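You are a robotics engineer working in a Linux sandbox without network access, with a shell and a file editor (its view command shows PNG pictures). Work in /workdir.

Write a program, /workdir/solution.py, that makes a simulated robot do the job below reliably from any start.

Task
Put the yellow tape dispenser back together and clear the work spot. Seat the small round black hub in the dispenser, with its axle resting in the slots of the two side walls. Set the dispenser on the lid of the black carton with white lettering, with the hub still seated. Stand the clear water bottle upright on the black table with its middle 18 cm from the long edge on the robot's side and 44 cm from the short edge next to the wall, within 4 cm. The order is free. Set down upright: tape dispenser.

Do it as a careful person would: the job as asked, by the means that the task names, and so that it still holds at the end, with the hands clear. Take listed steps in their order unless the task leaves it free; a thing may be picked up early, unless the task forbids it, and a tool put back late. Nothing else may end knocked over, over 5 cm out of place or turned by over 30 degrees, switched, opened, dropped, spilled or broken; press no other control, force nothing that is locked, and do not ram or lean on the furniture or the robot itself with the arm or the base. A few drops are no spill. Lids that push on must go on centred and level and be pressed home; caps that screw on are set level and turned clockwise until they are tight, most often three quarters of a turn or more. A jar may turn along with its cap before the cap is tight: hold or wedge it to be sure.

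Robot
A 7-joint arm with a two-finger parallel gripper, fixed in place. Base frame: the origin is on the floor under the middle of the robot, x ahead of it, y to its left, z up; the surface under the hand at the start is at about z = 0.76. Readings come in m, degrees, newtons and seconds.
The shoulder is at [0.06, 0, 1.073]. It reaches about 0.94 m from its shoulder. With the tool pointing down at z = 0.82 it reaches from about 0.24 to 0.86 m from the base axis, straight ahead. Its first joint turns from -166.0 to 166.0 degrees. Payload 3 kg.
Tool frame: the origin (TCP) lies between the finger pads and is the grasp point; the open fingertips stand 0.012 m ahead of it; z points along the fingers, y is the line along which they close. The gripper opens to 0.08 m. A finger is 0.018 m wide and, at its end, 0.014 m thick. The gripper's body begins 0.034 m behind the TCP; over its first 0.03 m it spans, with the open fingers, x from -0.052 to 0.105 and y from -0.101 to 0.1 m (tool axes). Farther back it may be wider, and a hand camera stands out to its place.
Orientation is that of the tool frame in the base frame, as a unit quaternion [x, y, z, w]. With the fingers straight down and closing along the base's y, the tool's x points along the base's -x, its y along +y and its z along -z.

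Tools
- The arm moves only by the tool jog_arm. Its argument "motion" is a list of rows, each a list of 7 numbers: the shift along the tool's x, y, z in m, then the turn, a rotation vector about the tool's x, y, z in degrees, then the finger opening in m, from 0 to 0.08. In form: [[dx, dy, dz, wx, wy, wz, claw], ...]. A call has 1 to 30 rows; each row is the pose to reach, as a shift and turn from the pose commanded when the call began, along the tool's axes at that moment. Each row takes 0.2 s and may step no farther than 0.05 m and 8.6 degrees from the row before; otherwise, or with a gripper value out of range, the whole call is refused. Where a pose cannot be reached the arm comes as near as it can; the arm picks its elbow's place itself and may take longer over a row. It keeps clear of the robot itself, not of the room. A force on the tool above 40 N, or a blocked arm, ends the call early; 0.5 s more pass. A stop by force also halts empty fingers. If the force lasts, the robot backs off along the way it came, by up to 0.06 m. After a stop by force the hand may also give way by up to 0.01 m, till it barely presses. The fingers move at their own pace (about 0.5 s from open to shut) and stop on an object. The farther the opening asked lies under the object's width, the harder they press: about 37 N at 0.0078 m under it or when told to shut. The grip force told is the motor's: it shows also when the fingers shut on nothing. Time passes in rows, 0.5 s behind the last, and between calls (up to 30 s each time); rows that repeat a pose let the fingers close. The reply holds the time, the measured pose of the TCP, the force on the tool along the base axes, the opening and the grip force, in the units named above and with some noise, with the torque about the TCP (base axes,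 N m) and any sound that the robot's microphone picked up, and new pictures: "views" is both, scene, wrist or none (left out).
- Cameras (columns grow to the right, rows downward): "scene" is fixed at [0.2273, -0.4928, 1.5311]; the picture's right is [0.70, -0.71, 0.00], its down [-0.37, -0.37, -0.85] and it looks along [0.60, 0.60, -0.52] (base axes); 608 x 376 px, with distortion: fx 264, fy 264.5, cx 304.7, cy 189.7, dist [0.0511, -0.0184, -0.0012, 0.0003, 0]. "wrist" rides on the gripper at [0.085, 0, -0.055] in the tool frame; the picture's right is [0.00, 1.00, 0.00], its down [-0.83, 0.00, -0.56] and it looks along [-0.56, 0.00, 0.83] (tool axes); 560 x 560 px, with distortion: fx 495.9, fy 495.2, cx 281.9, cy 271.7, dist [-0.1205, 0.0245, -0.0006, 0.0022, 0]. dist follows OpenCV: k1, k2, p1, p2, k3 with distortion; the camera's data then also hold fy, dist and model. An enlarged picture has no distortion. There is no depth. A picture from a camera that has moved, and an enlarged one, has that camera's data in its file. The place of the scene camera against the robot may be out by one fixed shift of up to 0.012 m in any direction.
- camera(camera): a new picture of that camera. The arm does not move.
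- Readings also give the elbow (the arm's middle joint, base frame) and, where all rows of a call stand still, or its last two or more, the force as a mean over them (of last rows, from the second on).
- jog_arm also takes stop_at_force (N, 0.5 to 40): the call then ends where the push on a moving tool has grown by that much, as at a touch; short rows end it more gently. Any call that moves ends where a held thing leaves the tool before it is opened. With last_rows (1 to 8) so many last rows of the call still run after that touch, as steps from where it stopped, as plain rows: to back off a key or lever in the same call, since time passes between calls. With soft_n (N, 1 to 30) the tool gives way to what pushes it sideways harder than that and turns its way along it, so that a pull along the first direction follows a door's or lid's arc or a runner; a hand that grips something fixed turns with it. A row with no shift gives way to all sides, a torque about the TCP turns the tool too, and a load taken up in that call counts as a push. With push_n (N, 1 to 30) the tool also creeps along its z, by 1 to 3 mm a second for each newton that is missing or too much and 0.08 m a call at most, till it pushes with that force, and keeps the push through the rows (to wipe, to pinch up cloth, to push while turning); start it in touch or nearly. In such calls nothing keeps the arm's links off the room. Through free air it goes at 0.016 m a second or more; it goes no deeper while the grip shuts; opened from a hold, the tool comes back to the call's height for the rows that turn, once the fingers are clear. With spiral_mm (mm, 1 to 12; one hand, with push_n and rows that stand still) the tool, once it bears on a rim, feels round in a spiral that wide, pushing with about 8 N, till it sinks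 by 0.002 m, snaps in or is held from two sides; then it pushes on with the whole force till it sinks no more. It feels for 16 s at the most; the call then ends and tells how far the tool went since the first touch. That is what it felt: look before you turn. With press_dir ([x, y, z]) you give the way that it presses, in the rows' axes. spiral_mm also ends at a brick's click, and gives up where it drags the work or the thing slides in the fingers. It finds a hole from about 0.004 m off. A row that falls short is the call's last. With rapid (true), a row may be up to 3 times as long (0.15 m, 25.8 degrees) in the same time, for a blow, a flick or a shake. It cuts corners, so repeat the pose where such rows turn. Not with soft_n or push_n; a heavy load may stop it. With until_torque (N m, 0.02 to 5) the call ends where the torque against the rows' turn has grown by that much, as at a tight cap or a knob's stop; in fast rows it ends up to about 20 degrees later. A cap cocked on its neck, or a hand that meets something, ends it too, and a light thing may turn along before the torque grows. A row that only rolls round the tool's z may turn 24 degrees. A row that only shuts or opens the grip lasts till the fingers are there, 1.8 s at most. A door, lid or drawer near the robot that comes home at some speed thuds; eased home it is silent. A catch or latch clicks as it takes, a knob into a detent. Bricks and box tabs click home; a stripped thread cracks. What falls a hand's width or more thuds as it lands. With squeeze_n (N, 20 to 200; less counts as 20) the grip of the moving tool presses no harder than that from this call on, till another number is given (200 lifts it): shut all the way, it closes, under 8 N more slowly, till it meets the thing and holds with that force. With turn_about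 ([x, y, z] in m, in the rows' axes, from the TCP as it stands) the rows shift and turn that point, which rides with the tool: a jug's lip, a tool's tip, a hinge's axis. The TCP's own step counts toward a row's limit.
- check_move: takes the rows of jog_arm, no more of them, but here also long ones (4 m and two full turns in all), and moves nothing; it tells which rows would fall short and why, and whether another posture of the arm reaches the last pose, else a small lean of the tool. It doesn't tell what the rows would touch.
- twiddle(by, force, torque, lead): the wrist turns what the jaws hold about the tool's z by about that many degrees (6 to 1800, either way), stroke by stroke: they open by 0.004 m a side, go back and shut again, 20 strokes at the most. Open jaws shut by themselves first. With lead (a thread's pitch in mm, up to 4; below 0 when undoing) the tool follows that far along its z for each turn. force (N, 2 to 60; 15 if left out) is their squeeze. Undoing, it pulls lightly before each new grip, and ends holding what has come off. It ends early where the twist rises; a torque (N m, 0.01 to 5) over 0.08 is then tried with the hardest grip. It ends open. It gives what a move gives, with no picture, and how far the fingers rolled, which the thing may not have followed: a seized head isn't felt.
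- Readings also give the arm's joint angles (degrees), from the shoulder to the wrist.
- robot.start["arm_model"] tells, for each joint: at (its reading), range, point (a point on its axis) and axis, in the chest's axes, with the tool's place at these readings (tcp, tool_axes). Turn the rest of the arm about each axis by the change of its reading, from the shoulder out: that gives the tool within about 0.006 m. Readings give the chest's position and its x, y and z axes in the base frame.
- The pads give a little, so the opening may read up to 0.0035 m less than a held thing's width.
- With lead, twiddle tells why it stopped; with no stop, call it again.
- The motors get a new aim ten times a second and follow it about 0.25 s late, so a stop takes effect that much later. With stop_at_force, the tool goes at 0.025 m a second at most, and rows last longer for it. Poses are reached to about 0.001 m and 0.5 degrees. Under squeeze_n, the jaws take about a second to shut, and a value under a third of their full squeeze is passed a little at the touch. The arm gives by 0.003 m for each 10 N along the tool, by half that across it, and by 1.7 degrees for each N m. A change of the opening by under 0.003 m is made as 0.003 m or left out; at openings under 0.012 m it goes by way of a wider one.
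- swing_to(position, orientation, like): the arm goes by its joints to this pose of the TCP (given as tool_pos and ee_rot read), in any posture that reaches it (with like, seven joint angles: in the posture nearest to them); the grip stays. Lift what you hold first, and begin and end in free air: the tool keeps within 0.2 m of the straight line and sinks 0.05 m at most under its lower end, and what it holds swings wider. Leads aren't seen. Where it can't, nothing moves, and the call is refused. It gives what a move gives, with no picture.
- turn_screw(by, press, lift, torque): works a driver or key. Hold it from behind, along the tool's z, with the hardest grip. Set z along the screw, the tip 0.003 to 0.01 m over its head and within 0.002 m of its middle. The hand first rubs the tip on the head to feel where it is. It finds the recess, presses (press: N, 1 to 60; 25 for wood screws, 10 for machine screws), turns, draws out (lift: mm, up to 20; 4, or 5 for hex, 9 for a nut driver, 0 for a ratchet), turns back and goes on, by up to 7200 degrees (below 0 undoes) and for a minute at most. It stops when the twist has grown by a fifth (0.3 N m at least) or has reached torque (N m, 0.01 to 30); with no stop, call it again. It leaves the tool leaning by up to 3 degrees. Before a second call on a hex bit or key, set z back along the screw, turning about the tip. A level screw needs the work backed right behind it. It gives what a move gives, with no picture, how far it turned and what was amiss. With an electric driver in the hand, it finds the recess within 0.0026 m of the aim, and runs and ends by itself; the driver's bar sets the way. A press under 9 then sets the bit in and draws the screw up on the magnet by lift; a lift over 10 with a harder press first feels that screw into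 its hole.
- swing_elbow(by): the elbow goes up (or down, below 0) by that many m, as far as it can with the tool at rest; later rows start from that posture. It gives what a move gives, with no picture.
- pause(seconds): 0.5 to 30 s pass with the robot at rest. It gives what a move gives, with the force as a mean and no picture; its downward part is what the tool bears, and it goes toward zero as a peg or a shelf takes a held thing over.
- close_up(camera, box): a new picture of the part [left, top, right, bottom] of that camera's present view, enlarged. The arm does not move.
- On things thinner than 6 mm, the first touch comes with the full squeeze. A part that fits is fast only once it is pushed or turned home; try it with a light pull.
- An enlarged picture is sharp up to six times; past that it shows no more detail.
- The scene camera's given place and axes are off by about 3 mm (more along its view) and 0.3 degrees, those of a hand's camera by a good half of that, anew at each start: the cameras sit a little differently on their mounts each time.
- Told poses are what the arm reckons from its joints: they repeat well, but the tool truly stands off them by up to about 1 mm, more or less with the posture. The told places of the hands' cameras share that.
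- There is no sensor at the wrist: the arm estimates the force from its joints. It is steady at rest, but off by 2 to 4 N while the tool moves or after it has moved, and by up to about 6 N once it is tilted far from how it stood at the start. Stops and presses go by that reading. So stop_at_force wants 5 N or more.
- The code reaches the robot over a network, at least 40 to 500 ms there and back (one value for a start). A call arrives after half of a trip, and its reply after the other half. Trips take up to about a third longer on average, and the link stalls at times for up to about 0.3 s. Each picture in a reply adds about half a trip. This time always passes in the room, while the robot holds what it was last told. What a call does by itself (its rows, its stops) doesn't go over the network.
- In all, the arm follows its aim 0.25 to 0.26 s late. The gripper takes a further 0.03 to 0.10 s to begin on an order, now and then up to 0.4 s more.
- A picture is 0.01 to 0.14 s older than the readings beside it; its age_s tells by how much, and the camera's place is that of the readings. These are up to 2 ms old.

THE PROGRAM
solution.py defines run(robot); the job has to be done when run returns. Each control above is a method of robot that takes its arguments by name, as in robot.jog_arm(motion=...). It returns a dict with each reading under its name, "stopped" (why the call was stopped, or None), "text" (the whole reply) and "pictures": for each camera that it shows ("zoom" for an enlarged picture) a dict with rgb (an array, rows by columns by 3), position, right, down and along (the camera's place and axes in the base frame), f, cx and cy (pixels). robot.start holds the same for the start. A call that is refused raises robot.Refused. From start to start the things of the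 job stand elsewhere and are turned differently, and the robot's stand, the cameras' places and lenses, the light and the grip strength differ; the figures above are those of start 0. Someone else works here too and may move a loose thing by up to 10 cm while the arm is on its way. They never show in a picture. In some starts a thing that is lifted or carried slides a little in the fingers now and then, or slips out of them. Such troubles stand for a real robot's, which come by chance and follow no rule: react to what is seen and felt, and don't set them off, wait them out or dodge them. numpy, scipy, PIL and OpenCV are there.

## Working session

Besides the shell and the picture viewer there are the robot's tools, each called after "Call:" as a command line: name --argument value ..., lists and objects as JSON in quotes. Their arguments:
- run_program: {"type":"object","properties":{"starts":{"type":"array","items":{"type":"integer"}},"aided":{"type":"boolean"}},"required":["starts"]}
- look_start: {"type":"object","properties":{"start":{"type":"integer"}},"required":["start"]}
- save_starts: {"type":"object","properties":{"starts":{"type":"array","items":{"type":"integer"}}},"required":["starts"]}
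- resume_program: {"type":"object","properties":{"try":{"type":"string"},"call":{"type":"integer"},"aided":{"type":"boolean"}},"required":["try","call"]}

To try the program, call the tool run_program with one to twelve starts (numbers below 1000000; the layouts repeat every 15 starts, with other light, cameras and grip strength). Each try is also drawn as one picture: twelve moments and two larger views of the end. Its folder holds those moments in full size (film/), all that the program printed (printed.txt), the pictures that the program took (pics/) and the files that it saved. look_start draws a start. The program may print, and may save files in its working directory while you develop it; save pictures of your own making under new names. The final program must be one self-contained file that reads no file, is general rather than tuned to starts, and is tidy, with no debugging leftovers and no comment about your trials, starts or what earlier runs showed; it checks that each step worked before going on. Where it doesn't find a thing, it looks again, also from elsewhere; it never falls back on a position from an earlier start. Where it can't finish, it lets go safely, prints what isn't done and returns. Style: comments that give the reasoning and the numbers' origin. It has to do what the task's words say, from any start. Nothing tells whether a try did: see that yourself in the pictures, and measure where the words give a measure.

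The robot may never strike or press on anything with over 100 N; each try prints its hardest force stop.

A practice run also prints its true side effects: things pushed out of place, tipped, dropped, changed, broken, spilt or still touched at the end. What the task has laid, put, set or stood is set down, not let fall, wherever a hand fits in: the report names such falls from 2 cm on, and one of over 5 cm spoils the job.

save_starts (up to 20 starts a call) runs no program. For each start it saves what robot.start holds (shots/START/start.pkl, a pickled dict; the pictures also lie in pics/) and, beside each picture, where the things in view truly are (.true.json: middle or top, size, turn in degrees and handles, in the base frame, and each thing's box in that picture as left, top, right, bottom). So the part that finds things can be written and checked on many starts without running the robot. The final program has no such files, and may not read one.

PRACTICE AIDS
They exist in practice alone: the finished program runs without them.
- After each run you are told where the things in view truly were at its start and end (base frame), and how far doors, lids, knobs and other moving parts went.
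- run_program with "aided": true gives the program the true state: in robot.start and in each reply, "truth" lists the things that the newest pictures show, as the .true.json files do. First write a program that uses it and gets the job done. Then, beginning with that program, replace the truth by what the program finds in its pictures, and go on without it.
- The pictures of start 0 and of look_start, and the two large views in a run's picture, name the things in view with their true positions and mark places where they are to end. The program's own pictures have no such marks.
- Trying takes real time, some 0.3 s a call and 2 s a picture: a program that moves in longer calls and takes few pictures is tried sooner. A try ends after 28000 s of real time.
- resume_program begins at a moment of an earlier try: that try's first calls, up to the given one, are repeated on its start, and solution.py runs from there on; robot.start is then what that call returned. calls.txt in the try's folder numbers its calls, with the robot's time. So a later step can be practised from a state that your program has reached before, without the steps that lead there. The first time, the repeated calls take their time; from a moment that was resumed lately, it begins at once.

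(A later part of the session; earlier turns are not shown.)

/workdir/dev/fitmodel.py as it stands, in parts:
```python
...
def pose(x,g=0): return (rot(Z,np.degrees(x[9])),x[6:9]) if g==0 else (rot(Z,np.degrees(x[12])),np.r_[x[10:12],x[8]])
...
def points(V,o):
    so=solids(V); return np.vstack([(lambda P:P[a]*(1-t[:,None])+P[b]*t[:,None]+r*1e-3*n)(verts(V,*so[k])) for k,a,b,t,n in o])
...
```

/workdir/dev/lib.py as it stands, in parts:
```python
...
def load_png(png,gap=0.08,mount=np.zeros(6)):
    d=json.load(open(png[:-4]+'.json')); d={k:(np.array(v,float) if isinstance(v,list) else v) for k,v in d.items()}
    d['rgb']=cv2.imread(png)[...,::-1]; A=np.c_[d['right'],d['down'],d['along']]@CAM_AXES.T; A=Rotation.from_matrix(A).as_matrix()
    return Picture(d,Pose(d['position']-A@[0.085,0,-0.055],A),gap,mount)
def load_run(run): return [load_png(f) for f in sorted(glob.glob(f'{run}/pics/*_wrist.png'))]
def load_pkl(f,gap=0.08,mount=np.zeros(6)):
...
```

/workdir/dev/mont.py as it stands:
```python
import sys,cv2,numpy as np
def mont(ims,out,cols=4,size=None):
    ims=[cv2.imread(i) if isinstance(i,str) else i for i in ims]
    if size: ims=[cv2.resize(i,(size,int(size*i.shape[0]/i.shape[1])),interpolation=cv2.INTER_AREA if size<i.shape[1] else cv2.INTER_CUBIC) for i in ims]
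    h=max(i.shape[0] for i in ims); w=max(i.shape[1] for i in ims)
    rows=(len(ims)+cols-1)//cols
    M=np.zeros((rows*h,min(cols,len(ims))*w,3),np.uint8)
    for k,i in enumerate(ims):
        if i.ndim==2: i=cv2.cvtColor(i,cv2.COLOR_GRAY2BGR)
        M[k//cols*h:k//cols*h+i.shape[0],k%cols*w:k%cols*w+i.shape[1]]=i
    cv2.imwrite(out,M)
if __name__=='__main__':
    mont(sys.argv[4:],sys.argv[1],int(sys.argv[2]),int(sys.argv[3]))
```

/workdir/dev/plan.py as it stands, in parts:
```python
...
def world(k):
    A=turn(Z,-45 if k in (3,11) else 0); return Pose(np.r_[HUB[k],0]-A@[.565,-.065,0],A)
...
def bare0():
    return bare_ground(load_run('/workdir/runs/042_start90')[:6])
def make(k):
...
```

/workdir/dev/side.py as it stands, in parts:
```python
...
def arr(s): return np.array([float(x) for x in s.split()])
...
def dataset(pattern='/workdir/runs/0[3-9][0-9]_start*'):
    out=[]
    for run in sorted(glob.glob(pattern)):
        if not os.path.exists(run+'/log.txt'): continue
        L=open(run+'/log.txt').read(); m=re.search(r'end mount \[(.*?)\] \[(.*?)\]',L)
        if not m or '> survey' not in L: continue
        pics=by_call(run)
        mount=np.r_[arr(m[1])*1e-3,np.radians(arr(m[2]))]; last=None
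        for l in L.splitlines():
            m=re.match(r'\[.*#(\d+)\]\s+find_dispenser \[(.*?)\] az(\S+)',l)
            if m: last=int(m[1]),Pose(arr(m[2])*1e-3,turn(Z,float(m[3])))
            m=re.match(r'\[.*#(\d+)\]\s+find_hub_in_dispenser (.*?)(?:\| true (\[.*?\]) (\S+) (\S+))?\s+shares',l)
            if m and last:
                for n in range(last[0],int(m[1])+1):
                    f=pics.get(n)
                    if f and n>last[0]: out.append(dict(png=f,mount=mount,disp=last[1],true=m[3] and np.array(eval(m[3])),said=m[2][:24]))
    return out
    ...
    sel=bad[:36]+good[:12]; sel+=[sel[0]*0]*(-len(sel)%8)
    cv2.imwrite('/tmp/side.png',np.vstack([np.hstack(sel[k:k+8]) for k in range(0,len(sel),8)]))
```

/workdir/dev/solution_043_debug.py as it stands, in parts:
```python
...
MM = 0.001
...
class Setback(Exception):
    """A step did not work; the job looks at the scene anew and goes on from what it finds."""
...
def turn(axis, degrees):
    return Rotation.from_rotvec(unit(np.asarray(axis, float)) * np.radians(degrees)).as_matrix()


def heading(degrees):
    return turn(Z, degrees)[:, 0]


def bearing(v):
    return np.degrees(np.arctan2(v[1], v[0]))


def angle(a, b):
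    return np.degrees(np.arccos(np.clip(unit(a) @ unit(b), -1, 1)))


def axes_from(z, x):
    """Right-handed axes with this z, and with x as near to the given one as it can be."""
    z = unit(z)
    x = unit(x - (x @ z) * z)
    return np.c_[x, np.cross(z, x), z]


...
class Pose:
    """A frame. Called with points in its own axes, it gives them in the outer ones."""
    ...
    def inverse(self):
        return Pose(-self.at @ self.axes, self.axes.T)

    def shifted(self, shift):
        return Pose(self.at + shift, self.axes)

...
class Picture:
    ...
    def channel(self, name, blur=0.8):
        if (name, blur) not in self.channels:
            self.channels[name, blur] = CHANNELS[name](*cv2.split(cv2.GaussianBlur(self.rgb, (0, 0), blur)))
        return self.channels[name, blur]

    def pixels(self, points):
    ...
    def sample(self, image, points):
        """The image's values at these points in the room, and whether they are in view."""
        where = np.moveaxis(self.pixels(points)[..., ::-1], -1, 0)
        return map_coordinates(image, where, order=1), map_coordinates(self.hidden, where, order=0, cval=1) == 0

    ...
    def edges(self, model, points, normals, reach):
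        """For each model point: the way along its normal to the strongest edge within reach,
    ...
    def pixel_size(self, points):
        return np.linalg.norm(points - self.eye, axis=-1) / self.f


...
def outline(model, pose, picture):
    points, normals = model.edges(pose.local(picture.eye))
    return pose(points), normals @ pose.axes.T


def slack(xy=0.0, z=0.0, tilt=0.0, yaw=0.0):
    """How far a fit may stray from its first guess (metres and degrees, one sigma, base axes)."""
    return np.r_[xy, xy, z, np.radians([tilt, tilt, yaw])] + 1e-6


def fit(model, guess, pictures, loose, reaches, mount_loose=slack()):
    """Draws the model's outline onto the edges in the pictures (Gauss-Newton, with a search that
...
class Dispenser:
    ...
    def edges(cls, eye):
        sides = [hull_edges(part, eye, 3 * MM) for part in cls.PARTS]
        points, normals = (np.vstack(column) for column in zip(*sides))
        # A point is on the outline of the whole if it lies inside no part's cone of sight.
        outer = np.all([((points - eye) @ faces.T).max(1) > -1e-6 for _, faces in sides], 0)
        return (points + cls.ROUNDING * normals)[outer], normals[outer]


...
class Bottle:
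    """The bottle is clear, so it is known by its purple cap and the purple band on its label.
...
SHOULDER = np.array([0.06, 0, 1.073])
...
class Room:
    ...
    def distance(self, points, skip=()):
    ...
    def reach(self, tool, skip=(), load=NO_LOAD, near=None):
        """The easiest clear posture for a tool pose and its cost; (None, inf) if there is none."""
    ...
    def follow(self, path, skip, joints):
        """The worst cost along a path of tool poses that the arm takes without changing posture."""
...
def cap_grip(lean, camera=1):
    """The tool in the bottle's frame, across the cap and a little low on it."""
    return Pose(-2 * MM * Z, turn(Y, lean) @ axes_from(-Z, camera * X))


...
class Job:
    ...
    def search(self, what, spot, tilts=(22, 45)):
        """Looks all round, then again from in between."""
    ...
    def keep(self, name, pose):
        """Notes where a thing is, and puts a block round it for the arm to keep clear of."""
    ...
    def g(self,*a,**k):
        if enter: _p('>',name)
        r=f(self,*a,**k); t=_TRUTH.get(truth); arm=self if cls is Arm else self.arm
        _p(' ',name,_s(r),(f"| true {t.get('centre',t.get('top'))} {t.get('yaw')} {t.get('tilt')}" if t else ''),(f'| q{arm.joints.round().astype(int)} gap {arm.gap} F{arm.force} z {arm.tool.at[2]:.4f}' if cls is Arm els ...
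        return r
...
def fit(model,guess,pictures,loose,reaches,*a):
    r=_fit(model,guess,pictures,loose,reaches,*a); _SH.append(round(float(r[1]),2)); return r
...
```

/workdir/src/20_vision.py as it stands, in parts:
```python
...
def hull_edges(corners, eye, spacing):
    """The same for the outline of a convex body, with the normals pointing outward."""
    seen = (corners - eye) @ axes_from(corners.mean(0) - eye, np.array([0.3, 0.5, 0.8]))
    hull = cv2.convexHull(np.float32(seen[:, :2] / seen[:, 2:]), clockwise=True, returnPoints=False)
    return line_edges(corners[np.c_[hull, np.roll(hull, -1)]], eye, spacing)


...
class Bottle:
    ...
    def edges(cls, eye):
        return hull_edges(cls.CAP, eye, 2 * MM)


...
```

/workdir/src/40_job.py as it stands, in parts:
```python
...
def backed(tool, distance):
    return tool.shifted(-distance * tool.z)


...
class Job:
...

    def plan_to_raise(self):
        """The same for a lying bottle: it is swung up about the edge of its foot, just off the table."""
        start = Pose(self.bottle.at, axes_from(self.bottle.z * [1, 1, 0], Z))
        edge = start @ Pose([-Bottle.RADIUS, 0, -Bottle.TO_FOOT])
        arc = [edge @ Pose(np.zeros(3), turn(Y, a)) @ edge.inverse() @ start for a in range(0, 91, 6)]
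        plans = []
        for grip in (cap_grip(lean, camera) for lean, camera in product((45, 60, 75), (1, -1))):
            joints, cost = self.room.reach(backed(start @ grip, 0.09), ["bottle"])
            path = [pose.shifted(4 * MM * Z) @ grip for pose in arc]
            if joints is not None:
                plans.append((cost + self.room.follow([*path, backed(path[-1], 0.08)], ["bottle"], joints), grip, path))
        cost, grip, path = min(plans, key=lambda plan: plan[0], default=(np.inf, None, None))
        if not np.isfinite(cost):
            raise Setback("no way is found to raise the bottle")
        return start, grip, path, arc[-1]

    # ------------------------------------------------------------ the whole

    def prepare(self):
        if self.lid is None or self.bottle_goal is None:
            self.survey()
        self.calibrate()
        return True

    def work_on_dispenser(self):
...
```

Call:
run_program --starts '[0,4,12,9]' --aided true

```text
start 0: the program ran to its end; ended at 142 s after 93 calls; force stops 0; side effects: bottle tipped; bottle was dropped, not set down; picture: runs/044_start0/film.png
truly, at the start (base frame, m): tape hub middle [0.565, -0.065, 0.781], turned 120.0 degrees; tape dispenser middle [0.795, -0.095, 0.811], turned 171.0 degrees; water bottle middle [0.722, 0.361, 0.878], turned 38.0 degrees; black work table top [0.61, -0.187, 0.76], turned 90.0 degrees
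truly, at the end (base frame, m): tape hub middle [0.565, -0.065, 0.781], turned 120.0 degrees; tape dispenser middle [0.795, -0.095, 0.811], turned 171.0 degrees; water bottle middle [0.471, 0.093, 0.791], turned 29.0 degrees; black work table top [0.61, -0.187, 0.76], turned 90.0 degrees; bucket lid middle [0.406, 0.453, 1.038], turned 90.0 degrees; bottle cap middle [0.526, -0.006, 0.791], turned 29.0 degrees; birthday candle pack middle [0.617, 0.158, 0.769], turned 90.0 degrees; red bucket middle [0.406, 0.453, 0.888], turned 90.0 degrees; torn wrapper middle [0.671, 0.063, 0.76], its own corners [[0.691, 0.027, 0.76], [0.679, 0.104, 0.76], [0.651, 0.1, 0.761], [0.663, 0.023, 0.76]], 100% lying open
truly, parts that move: carton lid turns from 0 (shut) to 115 (open) degrees: -0 at the start, -0 to -0 on the way, -0 at the end
Setback: injected
Setback: no way is found to raise the bottle
Setback: no way is found to raise the bottle
Setback: no way is found to raise the bottle
Setback: no way is found to raise the bottle

start 4: the program ran to its end; ended at 117 s after 76 calls; force stops 0; side effects: bottle tipped; picture: runs/044_start4/film.png
truly, at the start (base frame, m): tape hub middle [0.615, -0.065, 0.781], turned 120.0 degrees; dispenser hub seat top [0.921, -0.083, 0.796], turned -114.0 degrees; tape dispenser middle [0.891, -0.069, 0.811], turned -114.0 degrees; carton top top [0.769, 0.548, 1.034], turned 90.0 degrees; water bottle middle [0.772, 0.361, 0.878], turned 38.0 degrees; black work table top [0.66, -0.187, 0.76], turned 90.0 degrees; bucket lid middle [0.456, 0.453, 1.038], turned 90.0 degrees
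truly, at the end (base frame, m): tape hub middle [0.615, -0.065, 0.781], turned 120.0 degrees; dispenser hub seat top [0.921, -0.083, 0.796], turned -114.0 degrees; tape dispenser middle [0.891, -0.069, 0.811], turned -114.0 degrees; water bottle middle [0.651, 0.173, 0.81], turned 8.0 degrees; black work table top [0.66, -0.187, 0.76], turned 90.0 degrees; bottle cap middle [0.651, 0.061, 0.831], turned 8.0 degrees; bucket lid middle [0.456, 0.453, 1.038], turned 90.0 degrees; birthday candle pack middle [0.667, 0.157, 0.769], turned 90.0 degrees; carton lid middle [0.769, 0.546, 1.033], turned to -0.0 degrees (shut 0.0, open 115.0); torn wrapper middle [0.721, 0.063, 0.76], its own corners [[0.741, 0.027, 0.76], [0.729, 0.104, 0.76], [0.701, 0.1, 0.761], [0.713, 0.023, 0.76]], 100% lying open; red bucket middle [0.456, 0.453, 0.888], turned 90.0 degrees; icing crumb middle [0.75, 0.02, 0.761], turned -135.0 degrees; decorating set carton middle [0.769, 0.548, 0.985], turned 90.0 degrees
truly, parts that move: carton lid turns from 0 (shut) to 115 (open) degrees: -0 at the start, -0 to -0 on the way, -0 at the end
Setback: injected
Setback: no way is found to raise the bottle
Setback: no way is found to raise the bottle
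Setback: no way is found to raise the bottle
Setback: no way is found to raise the bottle

start 12: the program ran to its end; ended at 263 s after 191 calls; force stops 0; side effects: bottle tipped; picture: runs/044_start12/film.png
truly, at the start (base frame, m): tape hub middle [0.615, -0.065, 0.781], turned 120.0 degrees; dispenser hub seat top [0.926, -0.078, 0.796], turned -123.0 degrees; tape dispenser middle [0.898, -0.059, 0.811], turned -123.0 degrees; carton top top [0.769, 0.548, 1.034], turned 90.0 degrees; water bottle middle [0.772, 0.361, 0.878], turned 38.0 degrees; black work table top [0.66, -0.187, 0.76], turned 90.0 degrees
truly, at the end (base frame, m): tape hub middle [0.615, -0.065, 0.781], turned 120.0 degrees; dispenser hub seat top [0.926, -0.078, 0.796], turned -123.0 degrees; tape dispenser middle [0.898, -0.059, 0.811], turned -123.0 degrees; carton top top [0.769, 0.548, 1.034], turned 90.0 degrees; water bottle middle [0.584, 0.264, 0.791], turned -76.0 degrees; black work table top [0.66, -0.187, 0.76], turned 90.0 degrees; bucket lid middle [0.456, 0.453, 1.038], turned 90.0 degrees
truly, parts that move: carton lid turns from 0 (shut) to 115 (open) degrees: -0 at the start, -0 to -0 on the way, -0 at the end
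Setback: injected
Setback: the arm did not get where it was sent
Setback: no way is found to raise the bottle
Setback: the bottle is not to be seen
Setback: the bottle is not to be seen
Setback: the bottle is not to be seen

start 9: the program ran to its end; ended at 202 s after 124 calls; force stops 0; side effects: bottle tipped; bottle was dropped, not set down; picture: runs/044_start9/film.png
truly, at the start (base frame, m): tape hub middle [0.565, -0.165, 0.781], turned 120.0 degrees; tape dispenser middle [0.909, -0.08, 0.811], turned -19.0 degrees; carton top top [0.719, 0.448, 1.034], turned 90.0 degrees; water bottle middle [0.722, 0.261, 0.878], turned 38.0 degrees; black work table top [0.61, -0.287, 0.76], turned 90.0 degrees; bucket lid middle [0.406, 0.353, 1.038], turned 90.0 degrees; red bucket middle [0.406, 0.353, 0.888], turned 90.0 degrees
truly, at the end (base frame, m): tape hub middle [0.565, -0.165, 0.781], turned 120.0 degrees; tape dispenser middle [0.909, -0.08, 0.811], turned -19.0 degrees; water bottle middle [0.427, 0.106, 0.791], turned 149.0 degrees; black work table top [0.61, -0.287, 0.76], turned 90.0 degrees; bucket lid middle [0.406, 0.353, 1.038], turned 90.0 degrees; red bucket middle [0.406, 0.353, 0.888], turned 90.0 degrees; bottle cap middle [0.368, 0.008, 0.791], turned 149.0 degrees; birthday candle pack middle [0.62, 0.057, 0.769], turned 90.0 degrees
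truly, parts that move: carton lid turns from 0 (shut) to 115 (open) degrees: -0 at the start, -0 to -0 on the way, -0 at the end
Setback: injected
Setback: no way is found to raise the bottle
Setback: the bottle is not recognised
Setback: no way is found to raise the bottle
Setback: no way is found to raise the bottle
Setback: the bottle is not recognised
```

```bash
cd /workdir; for k in 0 4 12 9; do echo == $k; grep -v "^\[.*> " runs/044_start$k/log.txt | sed -n '/INJECT\|SETBACK/,$p' | grep -v recover | cut -c1-190 | head -14; done
```

```text
== 0
[ 101.4 #63] INJECT bottle 60 -60
[ 105.8 #66] !! SETBACK injected
[ 124.2 #80]   find_bottle [528.3  -8.4 790. ] az113.7 zt90.0@-65 | true [0.471, 0.093, 0.791] 29.0 90  shares[0.0, 0.02, 0.58, 0.77, 0.6, 0.48]
[ 124.2 #80] !! SETBACK no way is found to raise the bottle
[ 137.5 #89]   find_bottle [528.7  -9.2 790. ] az-64.8 zt90.0@-65 | true [0.471, 0.093, 0.791] 29.0 90  shares[0.0, 0.0, 0.58, 0.73, 0.6, 0.17]
[ 137.5 #89] !! SETBACK no way is found to raise the bottle
[ 139.7 #91]   find_bottle [528.5  -8.6 790. ] az-74.9 zt90.0@-65 | true [0.471, 0.093, 0.791] 29.0 90  shares[0.0, 0.0, 0.48, 0.75, 0.56, 0.29]
[ 139.7 #91] !! SETBACK no way is found to raise the bottle
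[ 141.8 #93]   find_bottle [528.2  -8.6 790. ] az114.0 zt90.0@-65 | true [0.471, 0.093, 0.791] 29.0 90  shares[0.02, 0.02, 0.52, 0.73, 0.62, 0.5]
[ 141.8 #93] !! SETBACK no way is found to raise the bottle
[ 141.8 #93] RESULT False
== 4
[  87.8 #54] INJECT bottle 60 -90
[  92.3 #57] !! SETBACK injected
[ 110.2 #70]   find_bottle [655.8  51.6 790. ] az90.1 zt90.0@-88 | true [0.651, 0.173, 0.81] 8.0 79  shares[0.46, 0.96, 0.04, 0.02, 0.6, 0.81]
[ 110.2 #70] !! SETBACK no way is found to raise the bottle
[ 112.8 #72]   find_bottle [659.   46.2 790. ] az93.7 zt90.0@-88 | true [0.651, 0.173, 0.81] 8.0 79  shares[0.08, 0.0, 0.58, 0.75]
[ 112.8 #72] !! SETBACK no way is found to raise the bottle
[ 115.0 #74]   find_bottle [658.6  49.4 790. ] az92.5 zt90.0@-88 | true [0.651, 0.173, 0.81] 8.0 79  shares[0.04, 0.0, 0.65, 0.77]
[ 115.0 #74] !! SETBACK no way is found to raise the bottle
[ 117.2 #76]   find_bottle [656.9  51.6 790. ] az90.8 zt90.0@-88 | true [0.651, 0.173, 0.81] 8.0 79  shares[0.06, 0.02, 0.62, 0.85]
[ 117.2 #76] !! SETBACK no way is found to raise the bottle
[ 117.2 #76] RESULT False
== 12
[  91.3 #57] INJECT bottle 60 0
[  95.8 #60] !! SETBACK injected
[ 100.0 #64] !! SETBACK the arm did not get where it was sent
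[ 106.8 #69]   find_bottle [694.1 291.  790. ] az6.3 zt90.0@11 | true [0.584, 0.264, 0.791] -76.0 90  shares[0.0, 0.02, 0.37, 0.71, 0.65, 0.23]
[ 106.8 #69] !! SETBACK no way is found to raise the bottle
[ 161.1 #111] !! SETBACK the bottle is not to be seen shares[0.23, 0.65, 0.06, 0.12, 0.12, 0.65]
[ 212.0 #151] !! SETBACK the bottle is not to be seen shares[0.23, 0.67, 0.08, 0.12, 0.12, 0.67]
[ 263.1 #191] !! SETBACK the bottle is not to be seen shares[0.25, 0.67, 0.08, 0.12, 0.13, 0.65]
[ 263.1 #191] RESULT False
== 9
[ 101.1 #58] INJECT bottle 60 -120
[ 105.8 #61] !! SETBACK injected
[ 119.4 #69]   find_bottle [366.4   7.2 790. ] az61.8 zt90.0@-118 | true [0.427, 0.106, 0.791] 149.0 90  shares[0.0, 0.02, 0.62, 0.77, 0.63, 0.19]
[ 119.4 #69] !! SETBACK no way is found to raise the bottle
[ 154.2 #92] !! SETBACK the bottle is not recognised shares[0.0, 0.02, 0.62, 0.63, 0.58, 0.29]
[ 164.8 #99]   find_bottle [366.2   7.3 790. ] az63.3 zt90.0@-118 | true [0.427, 0.106, 0.791] 149.0 90  shares[0.02, 0.02, 0.62, 0.71, 0.62, 0.23]
[ 164.8 #99] !! SETBACK no way is found to raise the bottle
[ 167.3 #101]   find_bottle [366.4   7.3 790. ] az61.7 zt90.0@-118 | true [0.427, 0.106, 0.791] 149.0 90  shares[0.0, 0.02, 0.58, 0.79, 0.62, 0.15]
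[ 167.3 #101] !! SETBACK no way is found to raise the bottle
[ 201.9 #124] !! SETBACK the bottle is not recognised shares[0.02, 0.02, 0.62, 0.62, 0.56, 0.35]
[ 201.9 #124] RESULT False
```

View /workdir/runs/044_start0/film.png

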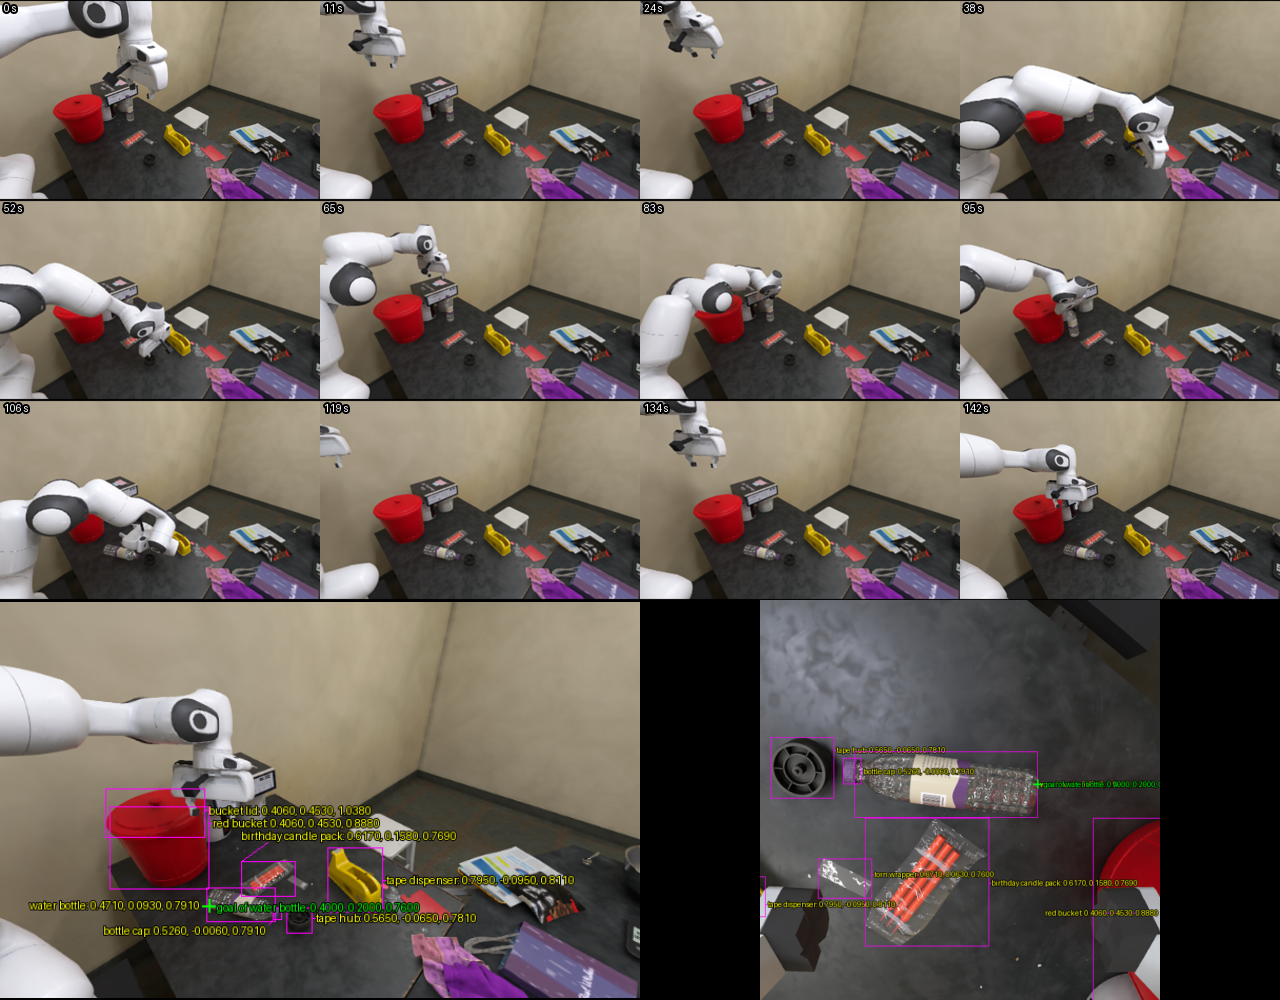

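```bash
cd /workdir/dev; export OMP_NUM_THREADS=1; cat > t16.py <<'E'
from side import *
import lib
ims=[]
for run,cap,az in (('044_start0',(.526,-.006,.791),-61),('044_start9',(.368,.008,.791),-121),('044_start12',(.694,.291,.791),14),('044_start4',(.651,.061,.831),-90)):
    run='/workdir/runs/'+run; L=open(run+'/log.txt').read(); m=re.search(r'end mount \[(.*?)\] \[(.*?)\]',L); mount=np.r_[arr(m[1])*1e-3,np.radians(arr(m[2]))]
    fs=sorted(glob.glob(run+'/pics/*_wrist.png'),key=lambda f:int(f.split('/')[-1].split('_')[0]))[16:]
    c=[]
    for f in fs:
        p=load_png(f,0.08,mount); g=Pose(cap,axes_from(heading(az),Z))
        if p.sample(p.channel('grey'),g.at[None])[1][0]: c.append((np.linalg.norm(p.eye-g.at),f,p))
    for d,f,p in sorted(c,key=lambda t:t[0])[:3]:
        h,share,_=fit(Bottle,g,[p],slack(xy=5*MM,z=0.5*MM),(3,2,1))
        S=5; im=cv2.resize(cv2.convertScaleAbs(p.rgb[...,::-1],alpha=1.8),None,fx=S,fy=S,interpolation=cv2.INTER_CUBIC)
        P,N=outline(Bottle,h,p); way,found,seen=p.edges(Bottle,P,N,1*MM); ok=found&(abs(way)<1.3*(0.3*MM+p.pixel_size(P)))
        for (u,v),o in zip((p.pixels(P)+.5)*S,ok): cv2.circle(im,(int(u),int(v)),2,(0,255,0) if o else (0,0,255),-1)
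        im=cv2.copyMakeBorder(im,200,200,200,200,0); u,v=(p.pixels(h.at)*S).astype(int)+200; cc=im[v-140:v+140,u-140:u+140].copy(); cv2.putText(cc,f'{run[-2:]} d{d:.2f} {share:.2f}',(2,16),0,0.6,(0,255,255),2); ims.append(cc)
ims+=[ims[0]*0]*(-len(ims)%6)
cv2.imwrite('/tmp/side.png',np.vstack([np.hstack(ims[k:k+6]) for k in range(0,len(ims),6)]))
E
python3 t16.py; cat > t17.py <<'E'
from plan import *
j=make(0); j.room.blocks.pop('hub'); j.room.blocks.pop('dispenser')
j.keep('bottle',Pose([.526,-.006,.79],axes_from(heading(-61),Z)))
start = Pose(j.bottle.at, axes_from(j.bottle.z * [1, 1, 0], Z))
edge = start @ Pose([-Bottle.RADIUS, 0, -Bottle.TO_FOOT])
arc = [edge @ Pose(np.zeros(3), turn(Y, a)) @ edge.inverse() @ start for a in range(0, 91, 6)]
for lean,camera in product((30,45,60,75),(1,-1)):
    grip=cap_grip(lean,camera); print(lean,camera,[round(float(j.room.reach(p@grip,['bottle'])[1]),1) for p in arc])
E
python3 t17.py
```

```text
30 1 [inf, 0.2, 0.2, 0.1, 0.1, 0.1, 0.1, 0.1, 0.0, 0.0, 0.0, 0.0, 0.0, 1.5, inf, inf]
30 -1 [inf, inf, 0.3, 0.1, 0.1, 0.1, 0.1, 0.1, 0.0, 0.0, 0.0, 0.0, 0.0, 0.1, 0.5, inf]
45 1 [0.6, 0.1, 0.1, 0.1, 0.1, 0.1, 0.0, 0.0, 0.0, 0.0, 0.1, 0.2, 0.9, 2.6, inf, inf]
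45 -1 [inf, 0.7, 0.1, 0.1, 0.1, 0.1, 0.0, 0.0, 0.0, 0.0, 0.1, 0.1, 0.1, 0.2, inf, inf]
60 1 [0.6, 0.1, 0.1, 0.0, 0.0, 1.4, 0.0, 0.1, 0.1, 0.3, 0.8, 1.1, 1.7, 3.2, inf, inf]
60 -1 [1.1, 0.1, 0.1, 0.0, 0.0, 1.4, 0.0, 0.1, 0.1, 0.2, 0.2, 0.2, 0.3, 1.8, inf, inf]
75 1 [0.5, 0.0, 0.0, 0.0, 0.1, 0.3, 0.3, 0.9, 1.2, 1.4, 1.6, 2.6, inf, inf, inf, inf]
75 -1 [0.5, 0.0, 0.0, 0.0, 0.1, 0.3, 0.2, 0.3, 0.3, 0.4, 0.4, 1.2, inf, inf, inf, inf]Traceback (most recent call last):
  File "/workdir/dev/t16.py", line 5, in <module>
    run='/workdir/runs/'+run; L=open(run+'/log.txt').read(); m=re.search(r'end mount \[(.*?)\] \[(.*?)\]',L); mount=np.r_[arr(m[1])*1e-3,np.radians(arr(m[2]))]
                                                                                                                              ~^^^
TypeError: 'NoneType' object is not subscriptable
```

View /tmp/side.png

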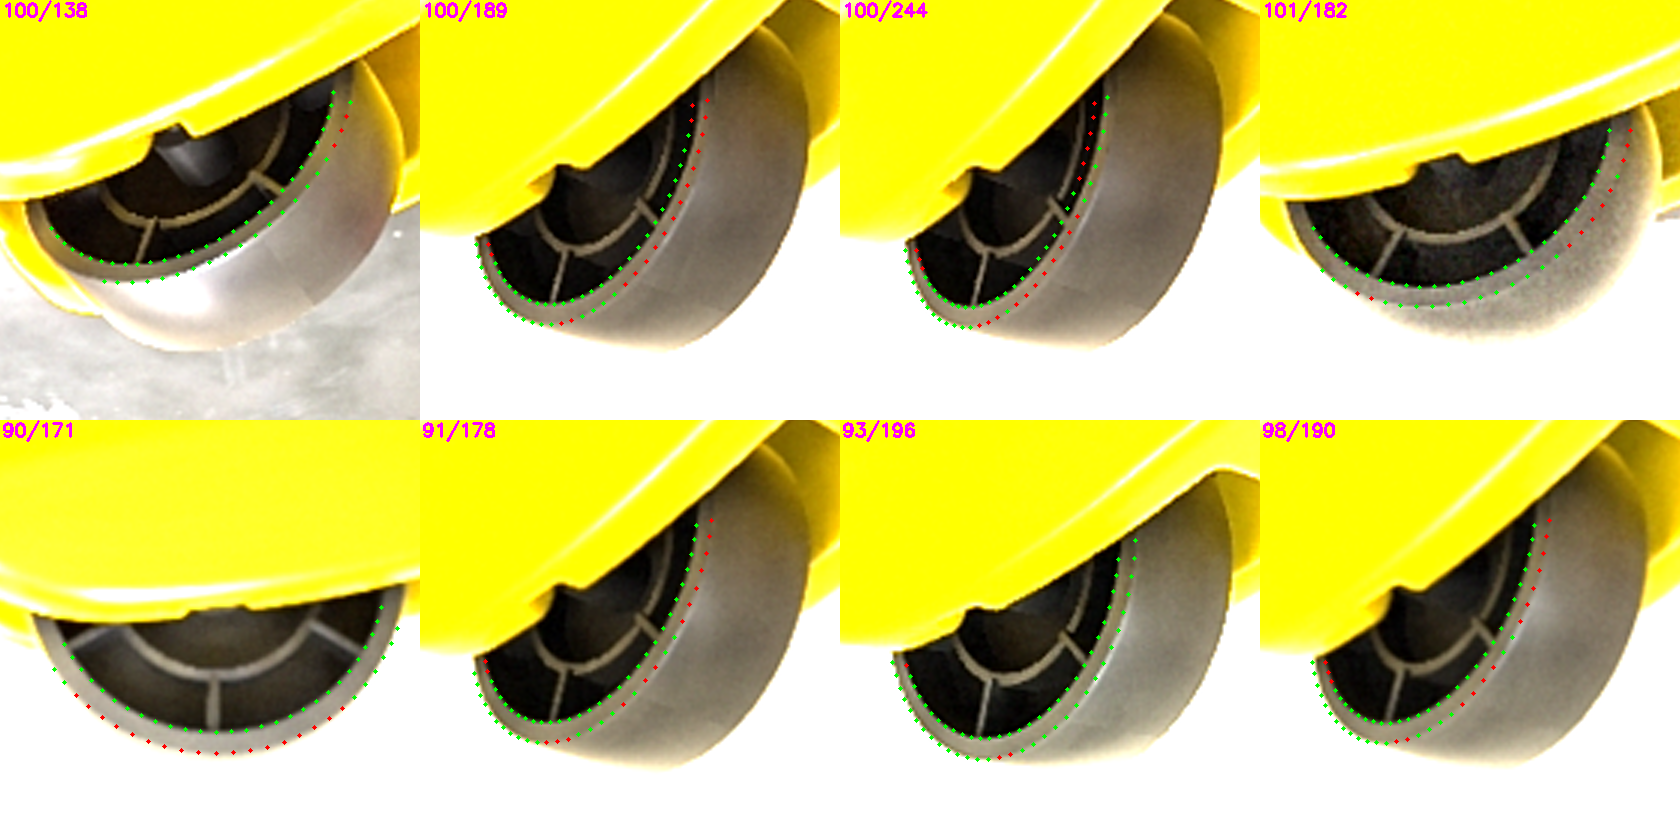

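```bash
cd /workdir/dev; export OMP_NUM_THREADS=1; sed -i "s/; m=re.search(r'end mount.*$/; mount=np.zeros(6)/" t16.py; python3 t16.py
```

```text
(no output)
```

View /tmp/side.png

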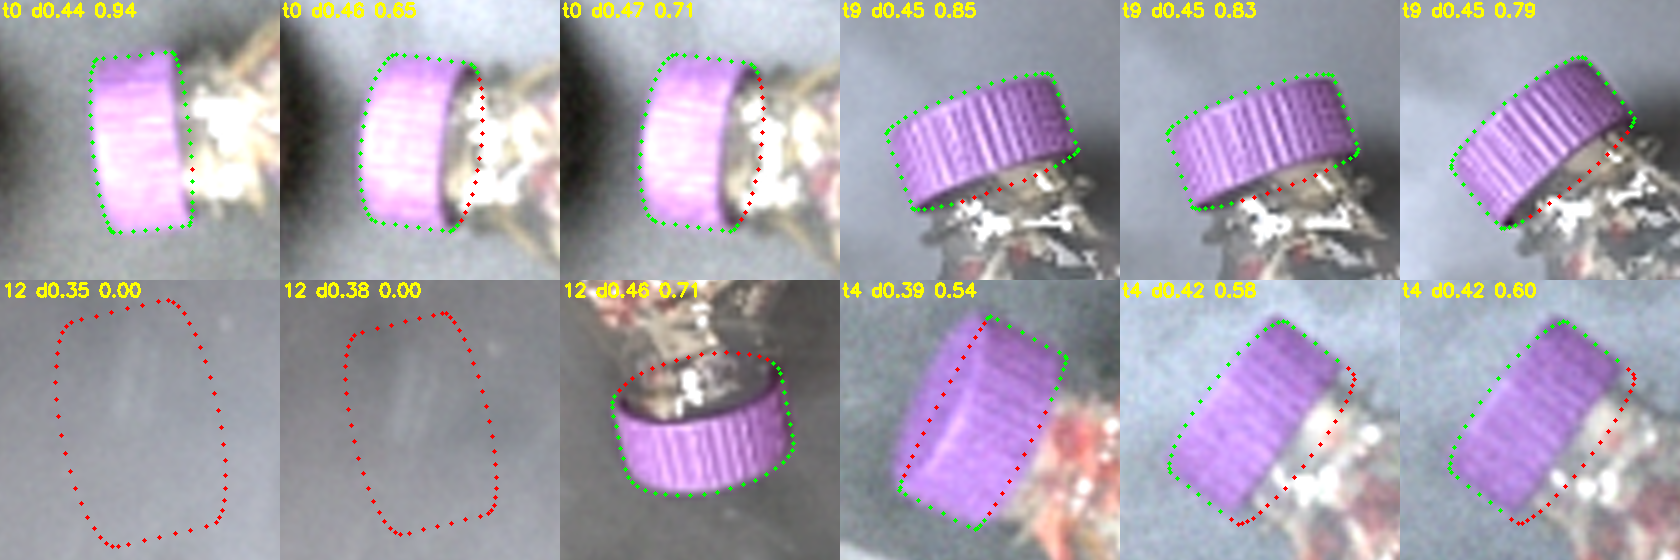

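```bash
cd /workdir; python3 - <<'E'
p='src/20_vision.py'; s=open(p).read()
s=s.replace('''        return hull_edges(cls.CAP, eye, 2 * MM)
''','''        points, normals = hull_edges(cls.CAP, eye, 2 * MM)
        shown = (eye[2] > 0) | (normals[:, 2] > -0.7)   # from the foot's side, the neck hides the far rim
        return points[shown], normals[shown]
''')
open(p,'w').write(s)
p='src/40_job.py'; s=open(p).read()
old=s[s.index('    def plan_to_raise('):s.index('    # ------------------------------------------------------------ the whole')]
new='''    def plan_to_raise(self):
        """The same for a lying bottle. It is swung up about the edge of its foot, just off the table, and
        from half way on also round the upright, so that the hand ends on a side where it has room."""
        start = Pose(self.bottle.at, axes_from(self.bottle.z * [1, 1, 0], Z))
        edge = start @ Pose([-Bottle.RADIUS, 0, -Bottle.TO_FOOT])
        plans = []
        for yaw, lean, camera in product(range(-135, 136, 45), (38, 48, 60), (1, -1)):
            grip = cap_grip(lean, camera)
            arc = [edge @ Pose(np.zeros(3), turn(X, yaw * max(a / 45 - 1, 0)) @ turn(Y, a)) @ edge.inverse() @ start
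                   for a in (*range(0, 45, 9), *range(45, 91, 5))]
            path = [pose.shifted(4 * MM * Z) @ grip for pose in arc]
            joints, cost = self.room.reach(backed(start @ grip, 0.09), ["bottle"])
            if joints is not None:
                cost += abs(yaw) / 90 + self.room.follow([*path, backed(path[-1], 0.08)], ["bottle"], joints)
                plans.append((cost, grip, path, arc[-1]))
        cost, *plan = min(plans, key=lambda plan: plan[0], default=[np.inf])
        if not np.isfinite(cost):
            raise Setback("no way is found to raise the bottle")
        return start, *plan

'''
s=s.replace(old,new); open(p,'w').write(s)
E
cd dev; export OMP_NUM_THREADS=1; cat > t17.py <<'E'
from plan import *
from multiprocessing import Pool
def one(n):
    rng=np.random.default_rng(n); k=int(rng.integers(15)); j=make(k); j.room.blocks.pop('hub'); j.room.blocks.pop('dispenser')
    s=rng.uniform(); foot=j.bottle.at*(1-s)+j.bottle_goal*s; foot=foot+(np.r_[world(k).axes[:2,:2]@[.04,-.05],0]*np.sin(np.pi*s)); foot[2]=0.79; az=rng.uniform(0,360)
    b=Pose(foot+Bottle.TO_FOOT*heading(az),axes_from(heading(az),Z))
    if j.room.distance(b(np.outer([0,-.1,-.2],Z)),['bottle','table']).min()<0.03: return None
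    j.keep('bottle',b); t=time.process_time(); o=f'L{k} s{s:.2f} az{az-bearing(world(k).x):.0f} r{np.linalg.norm((b.at-SHOULDER)[:2]):.2f} capgap{j.room.distance(b.at[None],["bottle","table"])[0]:.2f} '
    try: start,grip,path,goal=j.plan_to_raise()
    except Setback: return o+'FAIL'
    return o+f'lean{angle(grip.z,-Z):.0f} yaw{(bearing(goal.x)-az)%360-180:.0f} {time.process_time()-t:.1f}s'
if __name__=='__main__':
    bare0()
    with Pool(4) as p:
        for o in p.imap(one,range(90)):
            if o: print(o,flush=True)
E
python3 t17.py > /tmp/t17.txt; cat /tmp/t17.txt | sort -t' ' -k6 | paste - - ; grep -c FAIL /tmp/t17.txt; wc -l < /tmp/t17.txt
```

```text
L0 s0.21 az328 r0.84 capgap0.24 FAIL	L0 s0.47 az303 r0.68 capgap0.37 FAIL
L0 s0.64 az46 r0.76 capgap0.03 FAIL	L1 s0.07 az332 r0.87 capgap0.19 FAIL
L1 s0.43 az33 r0.82 capgap0.04 FAIL	L1 s0.44 az309 r0.71 capgap0.35 FAIL
L1 s0.46 az337 r0.77 capgap0.27 FAIL	L1 s0.60 az185 r0.32 capgap0.12 FAIL
L1 s0.75 az167 r0.30 capgap0.09 FAIL	L10 s0.51 az351 r0.78 capgap0.22 FAIL
L10 s0.81 az186 r0.23 capgap0.16 FAIL	L10 s0.92 az187 r0.19 capgap0.19 FAIL
L11 s0.04 az271 r0.73 capgap0.29 FAIL	L11 s0.13 az230 r0.57 capgap0.19 FAIL
L11 s0.16 az246 r0.61 capgap0.25 FAIL	L11 s0.21 az343 r0.93 capgap0.18 FAIL
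L11 s0.72 az164 r0.38 capgap0.06 FAIL	L12 s0.23 az24 r0.96 capgap0.03 FAIL
L12 s0.27 az15 r0.94 capgap0.08 FAIL	L12 s0.30 az293 r0.74 capgap0.35 FAIL
L13 s0.57 az327 r0.73 capgap0.32 FAIL	L14 s0.18 az222 r0.50 capgap0.17 FAIL
L14 s0.51 az187 r0.40 capgap0.11 FAIL	L14 s0.57 az187 r0.37 capgap0.12 FAIL
L14 s0.69 az26 r0.77 capgap0.10 FAIL	L2 s0.66 az25 r0.73 capgap0.10 FAIL
L3 s0.25 az304 r0.76 capgap0.32 FAIL	L4 s0.52 az29 r0.86 capgap0.07 FAIL
L5 s0.02 az353 r0.97 capgap0.12 FAIL	L5 s0.40 az322 r0.77 capgap0.30 FAIL
L6 s0.29 az217 r0.42 capgap0.18 FAIL	L7 s0.04 az7 r1.03 capgap0.09 FAIL
L7 s0.52 az24 r0.88 capgap0.09 FAIL	L7 s0.95 az52 r0.71 capgap0.03 FAIL
L8 s0.07 az242 r0.55 capgap0.22 FAIL	L8 s0.43 az34 r0.82 capgap0.04 FAIL
L8 s0.69 az339 r0.70 capgap0.29 FAIL	L8 s0.99 az246 r0.26 capgap0.33 FAIL
L9 s0.15 az239 r0.51 capgap0.23 FAIL	L9 s0.77 az45 r0.66 capgap0.04 FAIL
L2 s0.50 az217 r0.36 capgap0.21 lean38 yaw-0 0.4s	L4 s0.61 az256 r0.50 capgap0.33 lean38 yaw90 0.5s
L12 s0.77 az263 r0.47 capgap0.34 lean60 yaw-135 0.5s	L2 s0.52 az244 r0.44 capgap0.29 lean60 yaw-135 0.5s
L7 s0.70 az248 r0.44 capgap0.31 lean60 yaw-135 0.5s	L13 s0.53 az275 r0.56 capgap0.36 lean60 yaw-135 0.6s
L13 s0.86 az292 r0.50 capgap0.34 lean60 yaw-135 0.6s	L14 s0.53 az274 r0.55 capgap0.35 lean60 yaw-135 0.6s
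L14 s0.90 az279 r0.43 capgap0.34 lean60 yaw-135 0.6s	L2 s0.36 az253 r0.52 capgap0.30 lean60 yaw-135 0.6s
L6 s0.75 az281 r0.51 capgap0.35 lean60 yaw-135 0.6s	L9 s0.90 az270 r0.41 capgap0.34 lean60 yaw-135 0.6s
L9 s0.88 az276 r0.44 capgap0.34 lean60 yaw-135 0.7s	L6 s0.77 az242 r0.35 capgap0.31 lean60 yaw-45 0.6s
L5 s0.41 az207 r0.41 capgap0.16 lean60 yaw-90 0.3s	L7 s0.85 az242 r0.36 capgap0.31 lean60 yaw-90 0.4s
L11 s0.83 az242 r0.38 capgap0.31 lean60 yaw-90 0.5s	L0 s0.53 az311 r0.69 capgap0.36 lean60 yaw135 0.3s
L12 s0.24 az288 r0.74 capgap0.34 lean60 yaw135 0.3s	
40
59
```

```bash
cd /workdir; for k in 0 9; do echo == $k; grep -n "clasp\|INJECT" runs/044_start$k/log.txt | cut -c1-100; done; sed -n '50,68p' runs/044_start0/trace.txt | sed 's/r\[.*q\[/q[/' | cut -c1-170;  sed -n '47,62p' runs/044_start9/trace.txt | sed 's/r\[.*q\[/q[/' | cut -c1-170
```

```text
== 0
14:[  89.1 #55]   clasp None  | q[17 35  7 86 37 50 91] gap 0.0304 F[-4.3 -1.7  1.5] z 0.9899
15:[ 101.4 #63] INJECT bottle 60 -60
== 9
14:[  91.2 #52]   clasp None  | q[   5   35   11   85   32   66 -105] gap 0.031 F[-0.8 -0.3  0.1] z 
15:[ 101.1 #58] INJECT bottle 60 -120
49 77.6 p[0.7214, 0.3375, 1.0225] q[16, 32, 7, 87, 37, 54, 91] gap 0.0799 0.1 F[-2.4, -1.4, -1.1] T[-0.08, -0.32, -0.28]
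50 78.8 p[0.7214, 0.3374, 1.0224] q[16, 32, 7, 87, 37, 54, 91] gap 0.0799 0.0 F[-2.5, -1.6, -1.3] T[-0.05, -0.35, -0.28]
51 79.6 p[0.7219, 0.3366, 1.0222] q[16, 32, 7, 86, 36, 55, 91] gap 0.0799 0.1 F[-2.4, -1.6, -0.2] T[-0.09, -0.22, -0.2]
52 83.0 p[0.7225, 0.3605, 0.9899] q[17, 36, 7, 85, 37, 51, 92] gap 0.0799 0.1 F[-4.1, -1.5, 0.6] T[-0.02, -0.49, -0.24]
53 84.2 p[0.7225, 0.3604, 0.99] q[17, 36, 7, 85, 37, 51, 92] gap 0.0799 0.1 F[-4.1, -1.6, 0.8] T[-0.02, -0.5, -0.26]
54 88.0 p[0.7225, 0.3602, 0.9899] q[17, 35, 7, 86, 37, 50, 91] gap 0.0304 18.5 F[-4.2, -1.7, 1.4] T[-0.08, -0.62, -0.25]
55 89.1 p[0.7225, 0.3602, 0.9899] q[17, 35, 7, 86, 37, 50, 91] gap 0.0304 18.3 F[-4.3, -1.7, 1.5] T[-0.06, -0.63, -0.24]
56 90.4 p[0.7221, 0.3604, 1.0199] q[17, 34, 7, 84, 36, 53, 93] gap 0.0304 18.2 F[-3.4, -0.9, -0.4] T[-0.13, -0.36, -0.27]
57 91.6 p[0.6831, 0.3394, 1.0248] q[16, 26, 8, 95, 38, 53, 89] gap 0.0304 18.1 F[-1.7, -1.0, -2.0] T[0.13, -0.28, -0.13]
58 93.0 p[0.6017, 0.3011, 1.0243] q[14, 12, 9, 115, 43, 50, 80] gap 0.0304 18.0 F[-2.7, -2.5, -3.0] T[0.11, -0.2, -0.19]
59 94.6 p[0.5214, 0.2608, 1.0256] q[12, -1, 9, 131, 46, 53, 72] gap 0.0304 18.3 F[-1.4, -2.5, -1.9] T[0.12, -0.11, -0.08]
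60 96.0 p[0.4407, 0.2225, 1.0245] q[12, -16, 8, 146, 46, 56, 67] gap 0.0304 18.3 F[1.2, -2.0, -1.8] T[0.14, -0.06, 0.06]
61 97.2 p[0.3995, 0.2017, 1.0245] q[12, -23, 6, 153, 46, 58, 65] gap 0.0304 18.9 F[-2.2, -1.7, -3.0] T[0.07, -0.38, -0.34]
62 100.2 p[0.4997, 0.0289, 0.9054] q[-10, 39, -11, 112, 57, 117, 33] gap 0.0304 18.2 F[-2.1, -4.2, 0.5] T[-0.46, -0.23, -0.63]
63 101.4 p[0.4989, 0.0294, 0.9056] q[-10, 39, -11, 112, 57, 117, 33] gap 0.0304 18.8 F[-2.0, -4.1, 0.5] T[-0.52, -0.22, -0.57]
64 103.0 p[0.499, 0.0294, 0.9052] q[-10, 39, -11, 112, 57, 117, 33] gap 0.0799 0.0 F[-2.3, -5.0, 1.1] T[-0.4, -0.24, -0.72]
65 104.1 p[0.499, 0.0294, 0.9053] q[-10, 39, -11, 112, 57, 117, 33] gap 0.0799 0.0 F[-2.4, -5.1, 0.8] T[-0.37, -0.22, -0.72]
66 105.8 p[0.4999, 0.0295, 1.0057] q[-10, 26, -12, 117, 58, 121, 41] gap 0.0799 0.0 F[-1.7, -4.2, 1.9] T[-0.29, -0.27, -0.74]
67 106.8 p[0.4998, 0.0295, 1.0057] q[-10, 26, -12, 116, 58, 121, 41] gap 0.0799 0.0 F[-1.7, -4.2, 2.0] T[-0.31, -0.27, -0.72]
46 79.6 p[0.7273, 0.2407, 1.0232] q[4, 33, 10, 82, 31, 70, -105] gap 0.08 0.1 F[-0.6, -0.2, -0.6] T[-0.18, -0.02, 0.14]
47 80.8 p[0.7274, 0.2406, 1.0231] q[4, 33, 10, 82, 31, 70, -105] gap 0.08 0.0 F[-0.5, -0.3, -0.6] T[-0.17, -0.01, 0.15]
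48 81.8 p[0.7274, 0.2405, 1.023] q[4, 33, 10, 83, 32, 70, -105] gap 0.08 0.0 F[0.3, -0.4, -1.0] T[-0.26, 0.16, 0.21]
49 85.3 p[0.7209, 0.2617, 0.9899] q[5, 35, 11, 85, 32, 66, -105] gap 0.08 0.2 F[-0.9, -0.3, -0.1] T[-0.23, 0.02, 0.1]
50 86.6 p[0.721, 0.2615, 0.99] q[5, 35, 11, 85, 32, 66, -105] gap 0.08 0.1 F[-0.8, -0.3, -0.1] T[-0.23, 0.03, 0.1]
51 89.9 p[0.721, 0.2615, 0.99] q[5, 35, 11, 85, 32, 66, -105] gap 0.031 16.0 F[-0.8, -0.3, -0.1] T[-0.23, 0.02, 0.1]
52 91.2 p[0.721, 0.2615, 0.99] q[5, 35, 11, 85, 32, 66, -105] gap 0.031 16.6 F[-0.8, -0.3, 0.1] T[-0.23, 0.02, 0.1]
53 92.5 p[0.721, 0.2615, 1.0201] q[5, 33, 11, 83, 31, 68, -104] gap 0.031 16.1 F[-0.5, 0.0, -2.2] T[-0.13, -0.03, 0.11]
54 93.8 p[0.6807, 0.2411, 1.0246] q[3, 25, 12, 95, 33, 66, -108] gap 0.031 16.0 F[-0.1, 0.6, -1.9] T[-0.13, 0.29, 0.08]
55 95.4 p[0.6008, 0.202, 1.0245] q[0, 12, 12, 113, 35, 67, -117] gap 0.031 15.9 F[0.0, 0.2, -2.9] T[-0.04, -0.07, 0.21]
56 96.7 p[0.5616, 0.1832, 1.0255] q[-2, 5, 12, 121, 36, 67, -121] gap 0.031 16.2 F[-0.5, 0.1, -3.1] T[-0.16, 0.13, 0.1]
57 99.8 p[0.4623, 0.0114, 0.904] q[-20, 22, -7, 137, 67, 95, -205] gap 0.031 16.7 F[-3.4, 1.1, -0.1] T[-0.55, 0.11, -0.13]
58 101.1 p[0.4622, 0.011, 0.904] q[-20, 22, -7, 137, 66, 95, -205] gap 0.031 16.0 F[-3.3, 0.2, -1.0] T[-0.47, 0.2, -0.11]
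59 103.0 p[0.4622, 0.0111, 0.9043] q[-20, 22, -7, 137, 67, 95, -206] gap 0.08 0.0 F[-3.2, 0.3, 1.0] T[-0.34, -0.14, -0.15]
60 104.3 p[0.4622, 0.0111, 0.9043] q[-20, 22, -7, 137, 67, 95, -206] gap 0.08 0.0 F[-3.2, 0.2, 1.0] T[-0.34, -0.13, -0.14]
61 105.8 p[0.4619, 0.0115, 1.0046] q[-21, 6, -7, 141, 66, 99, -194] gap 0.08 0.0 F[-2.4, -0.4, 0.0] T[-0.18, 0.05, -0.26]
```

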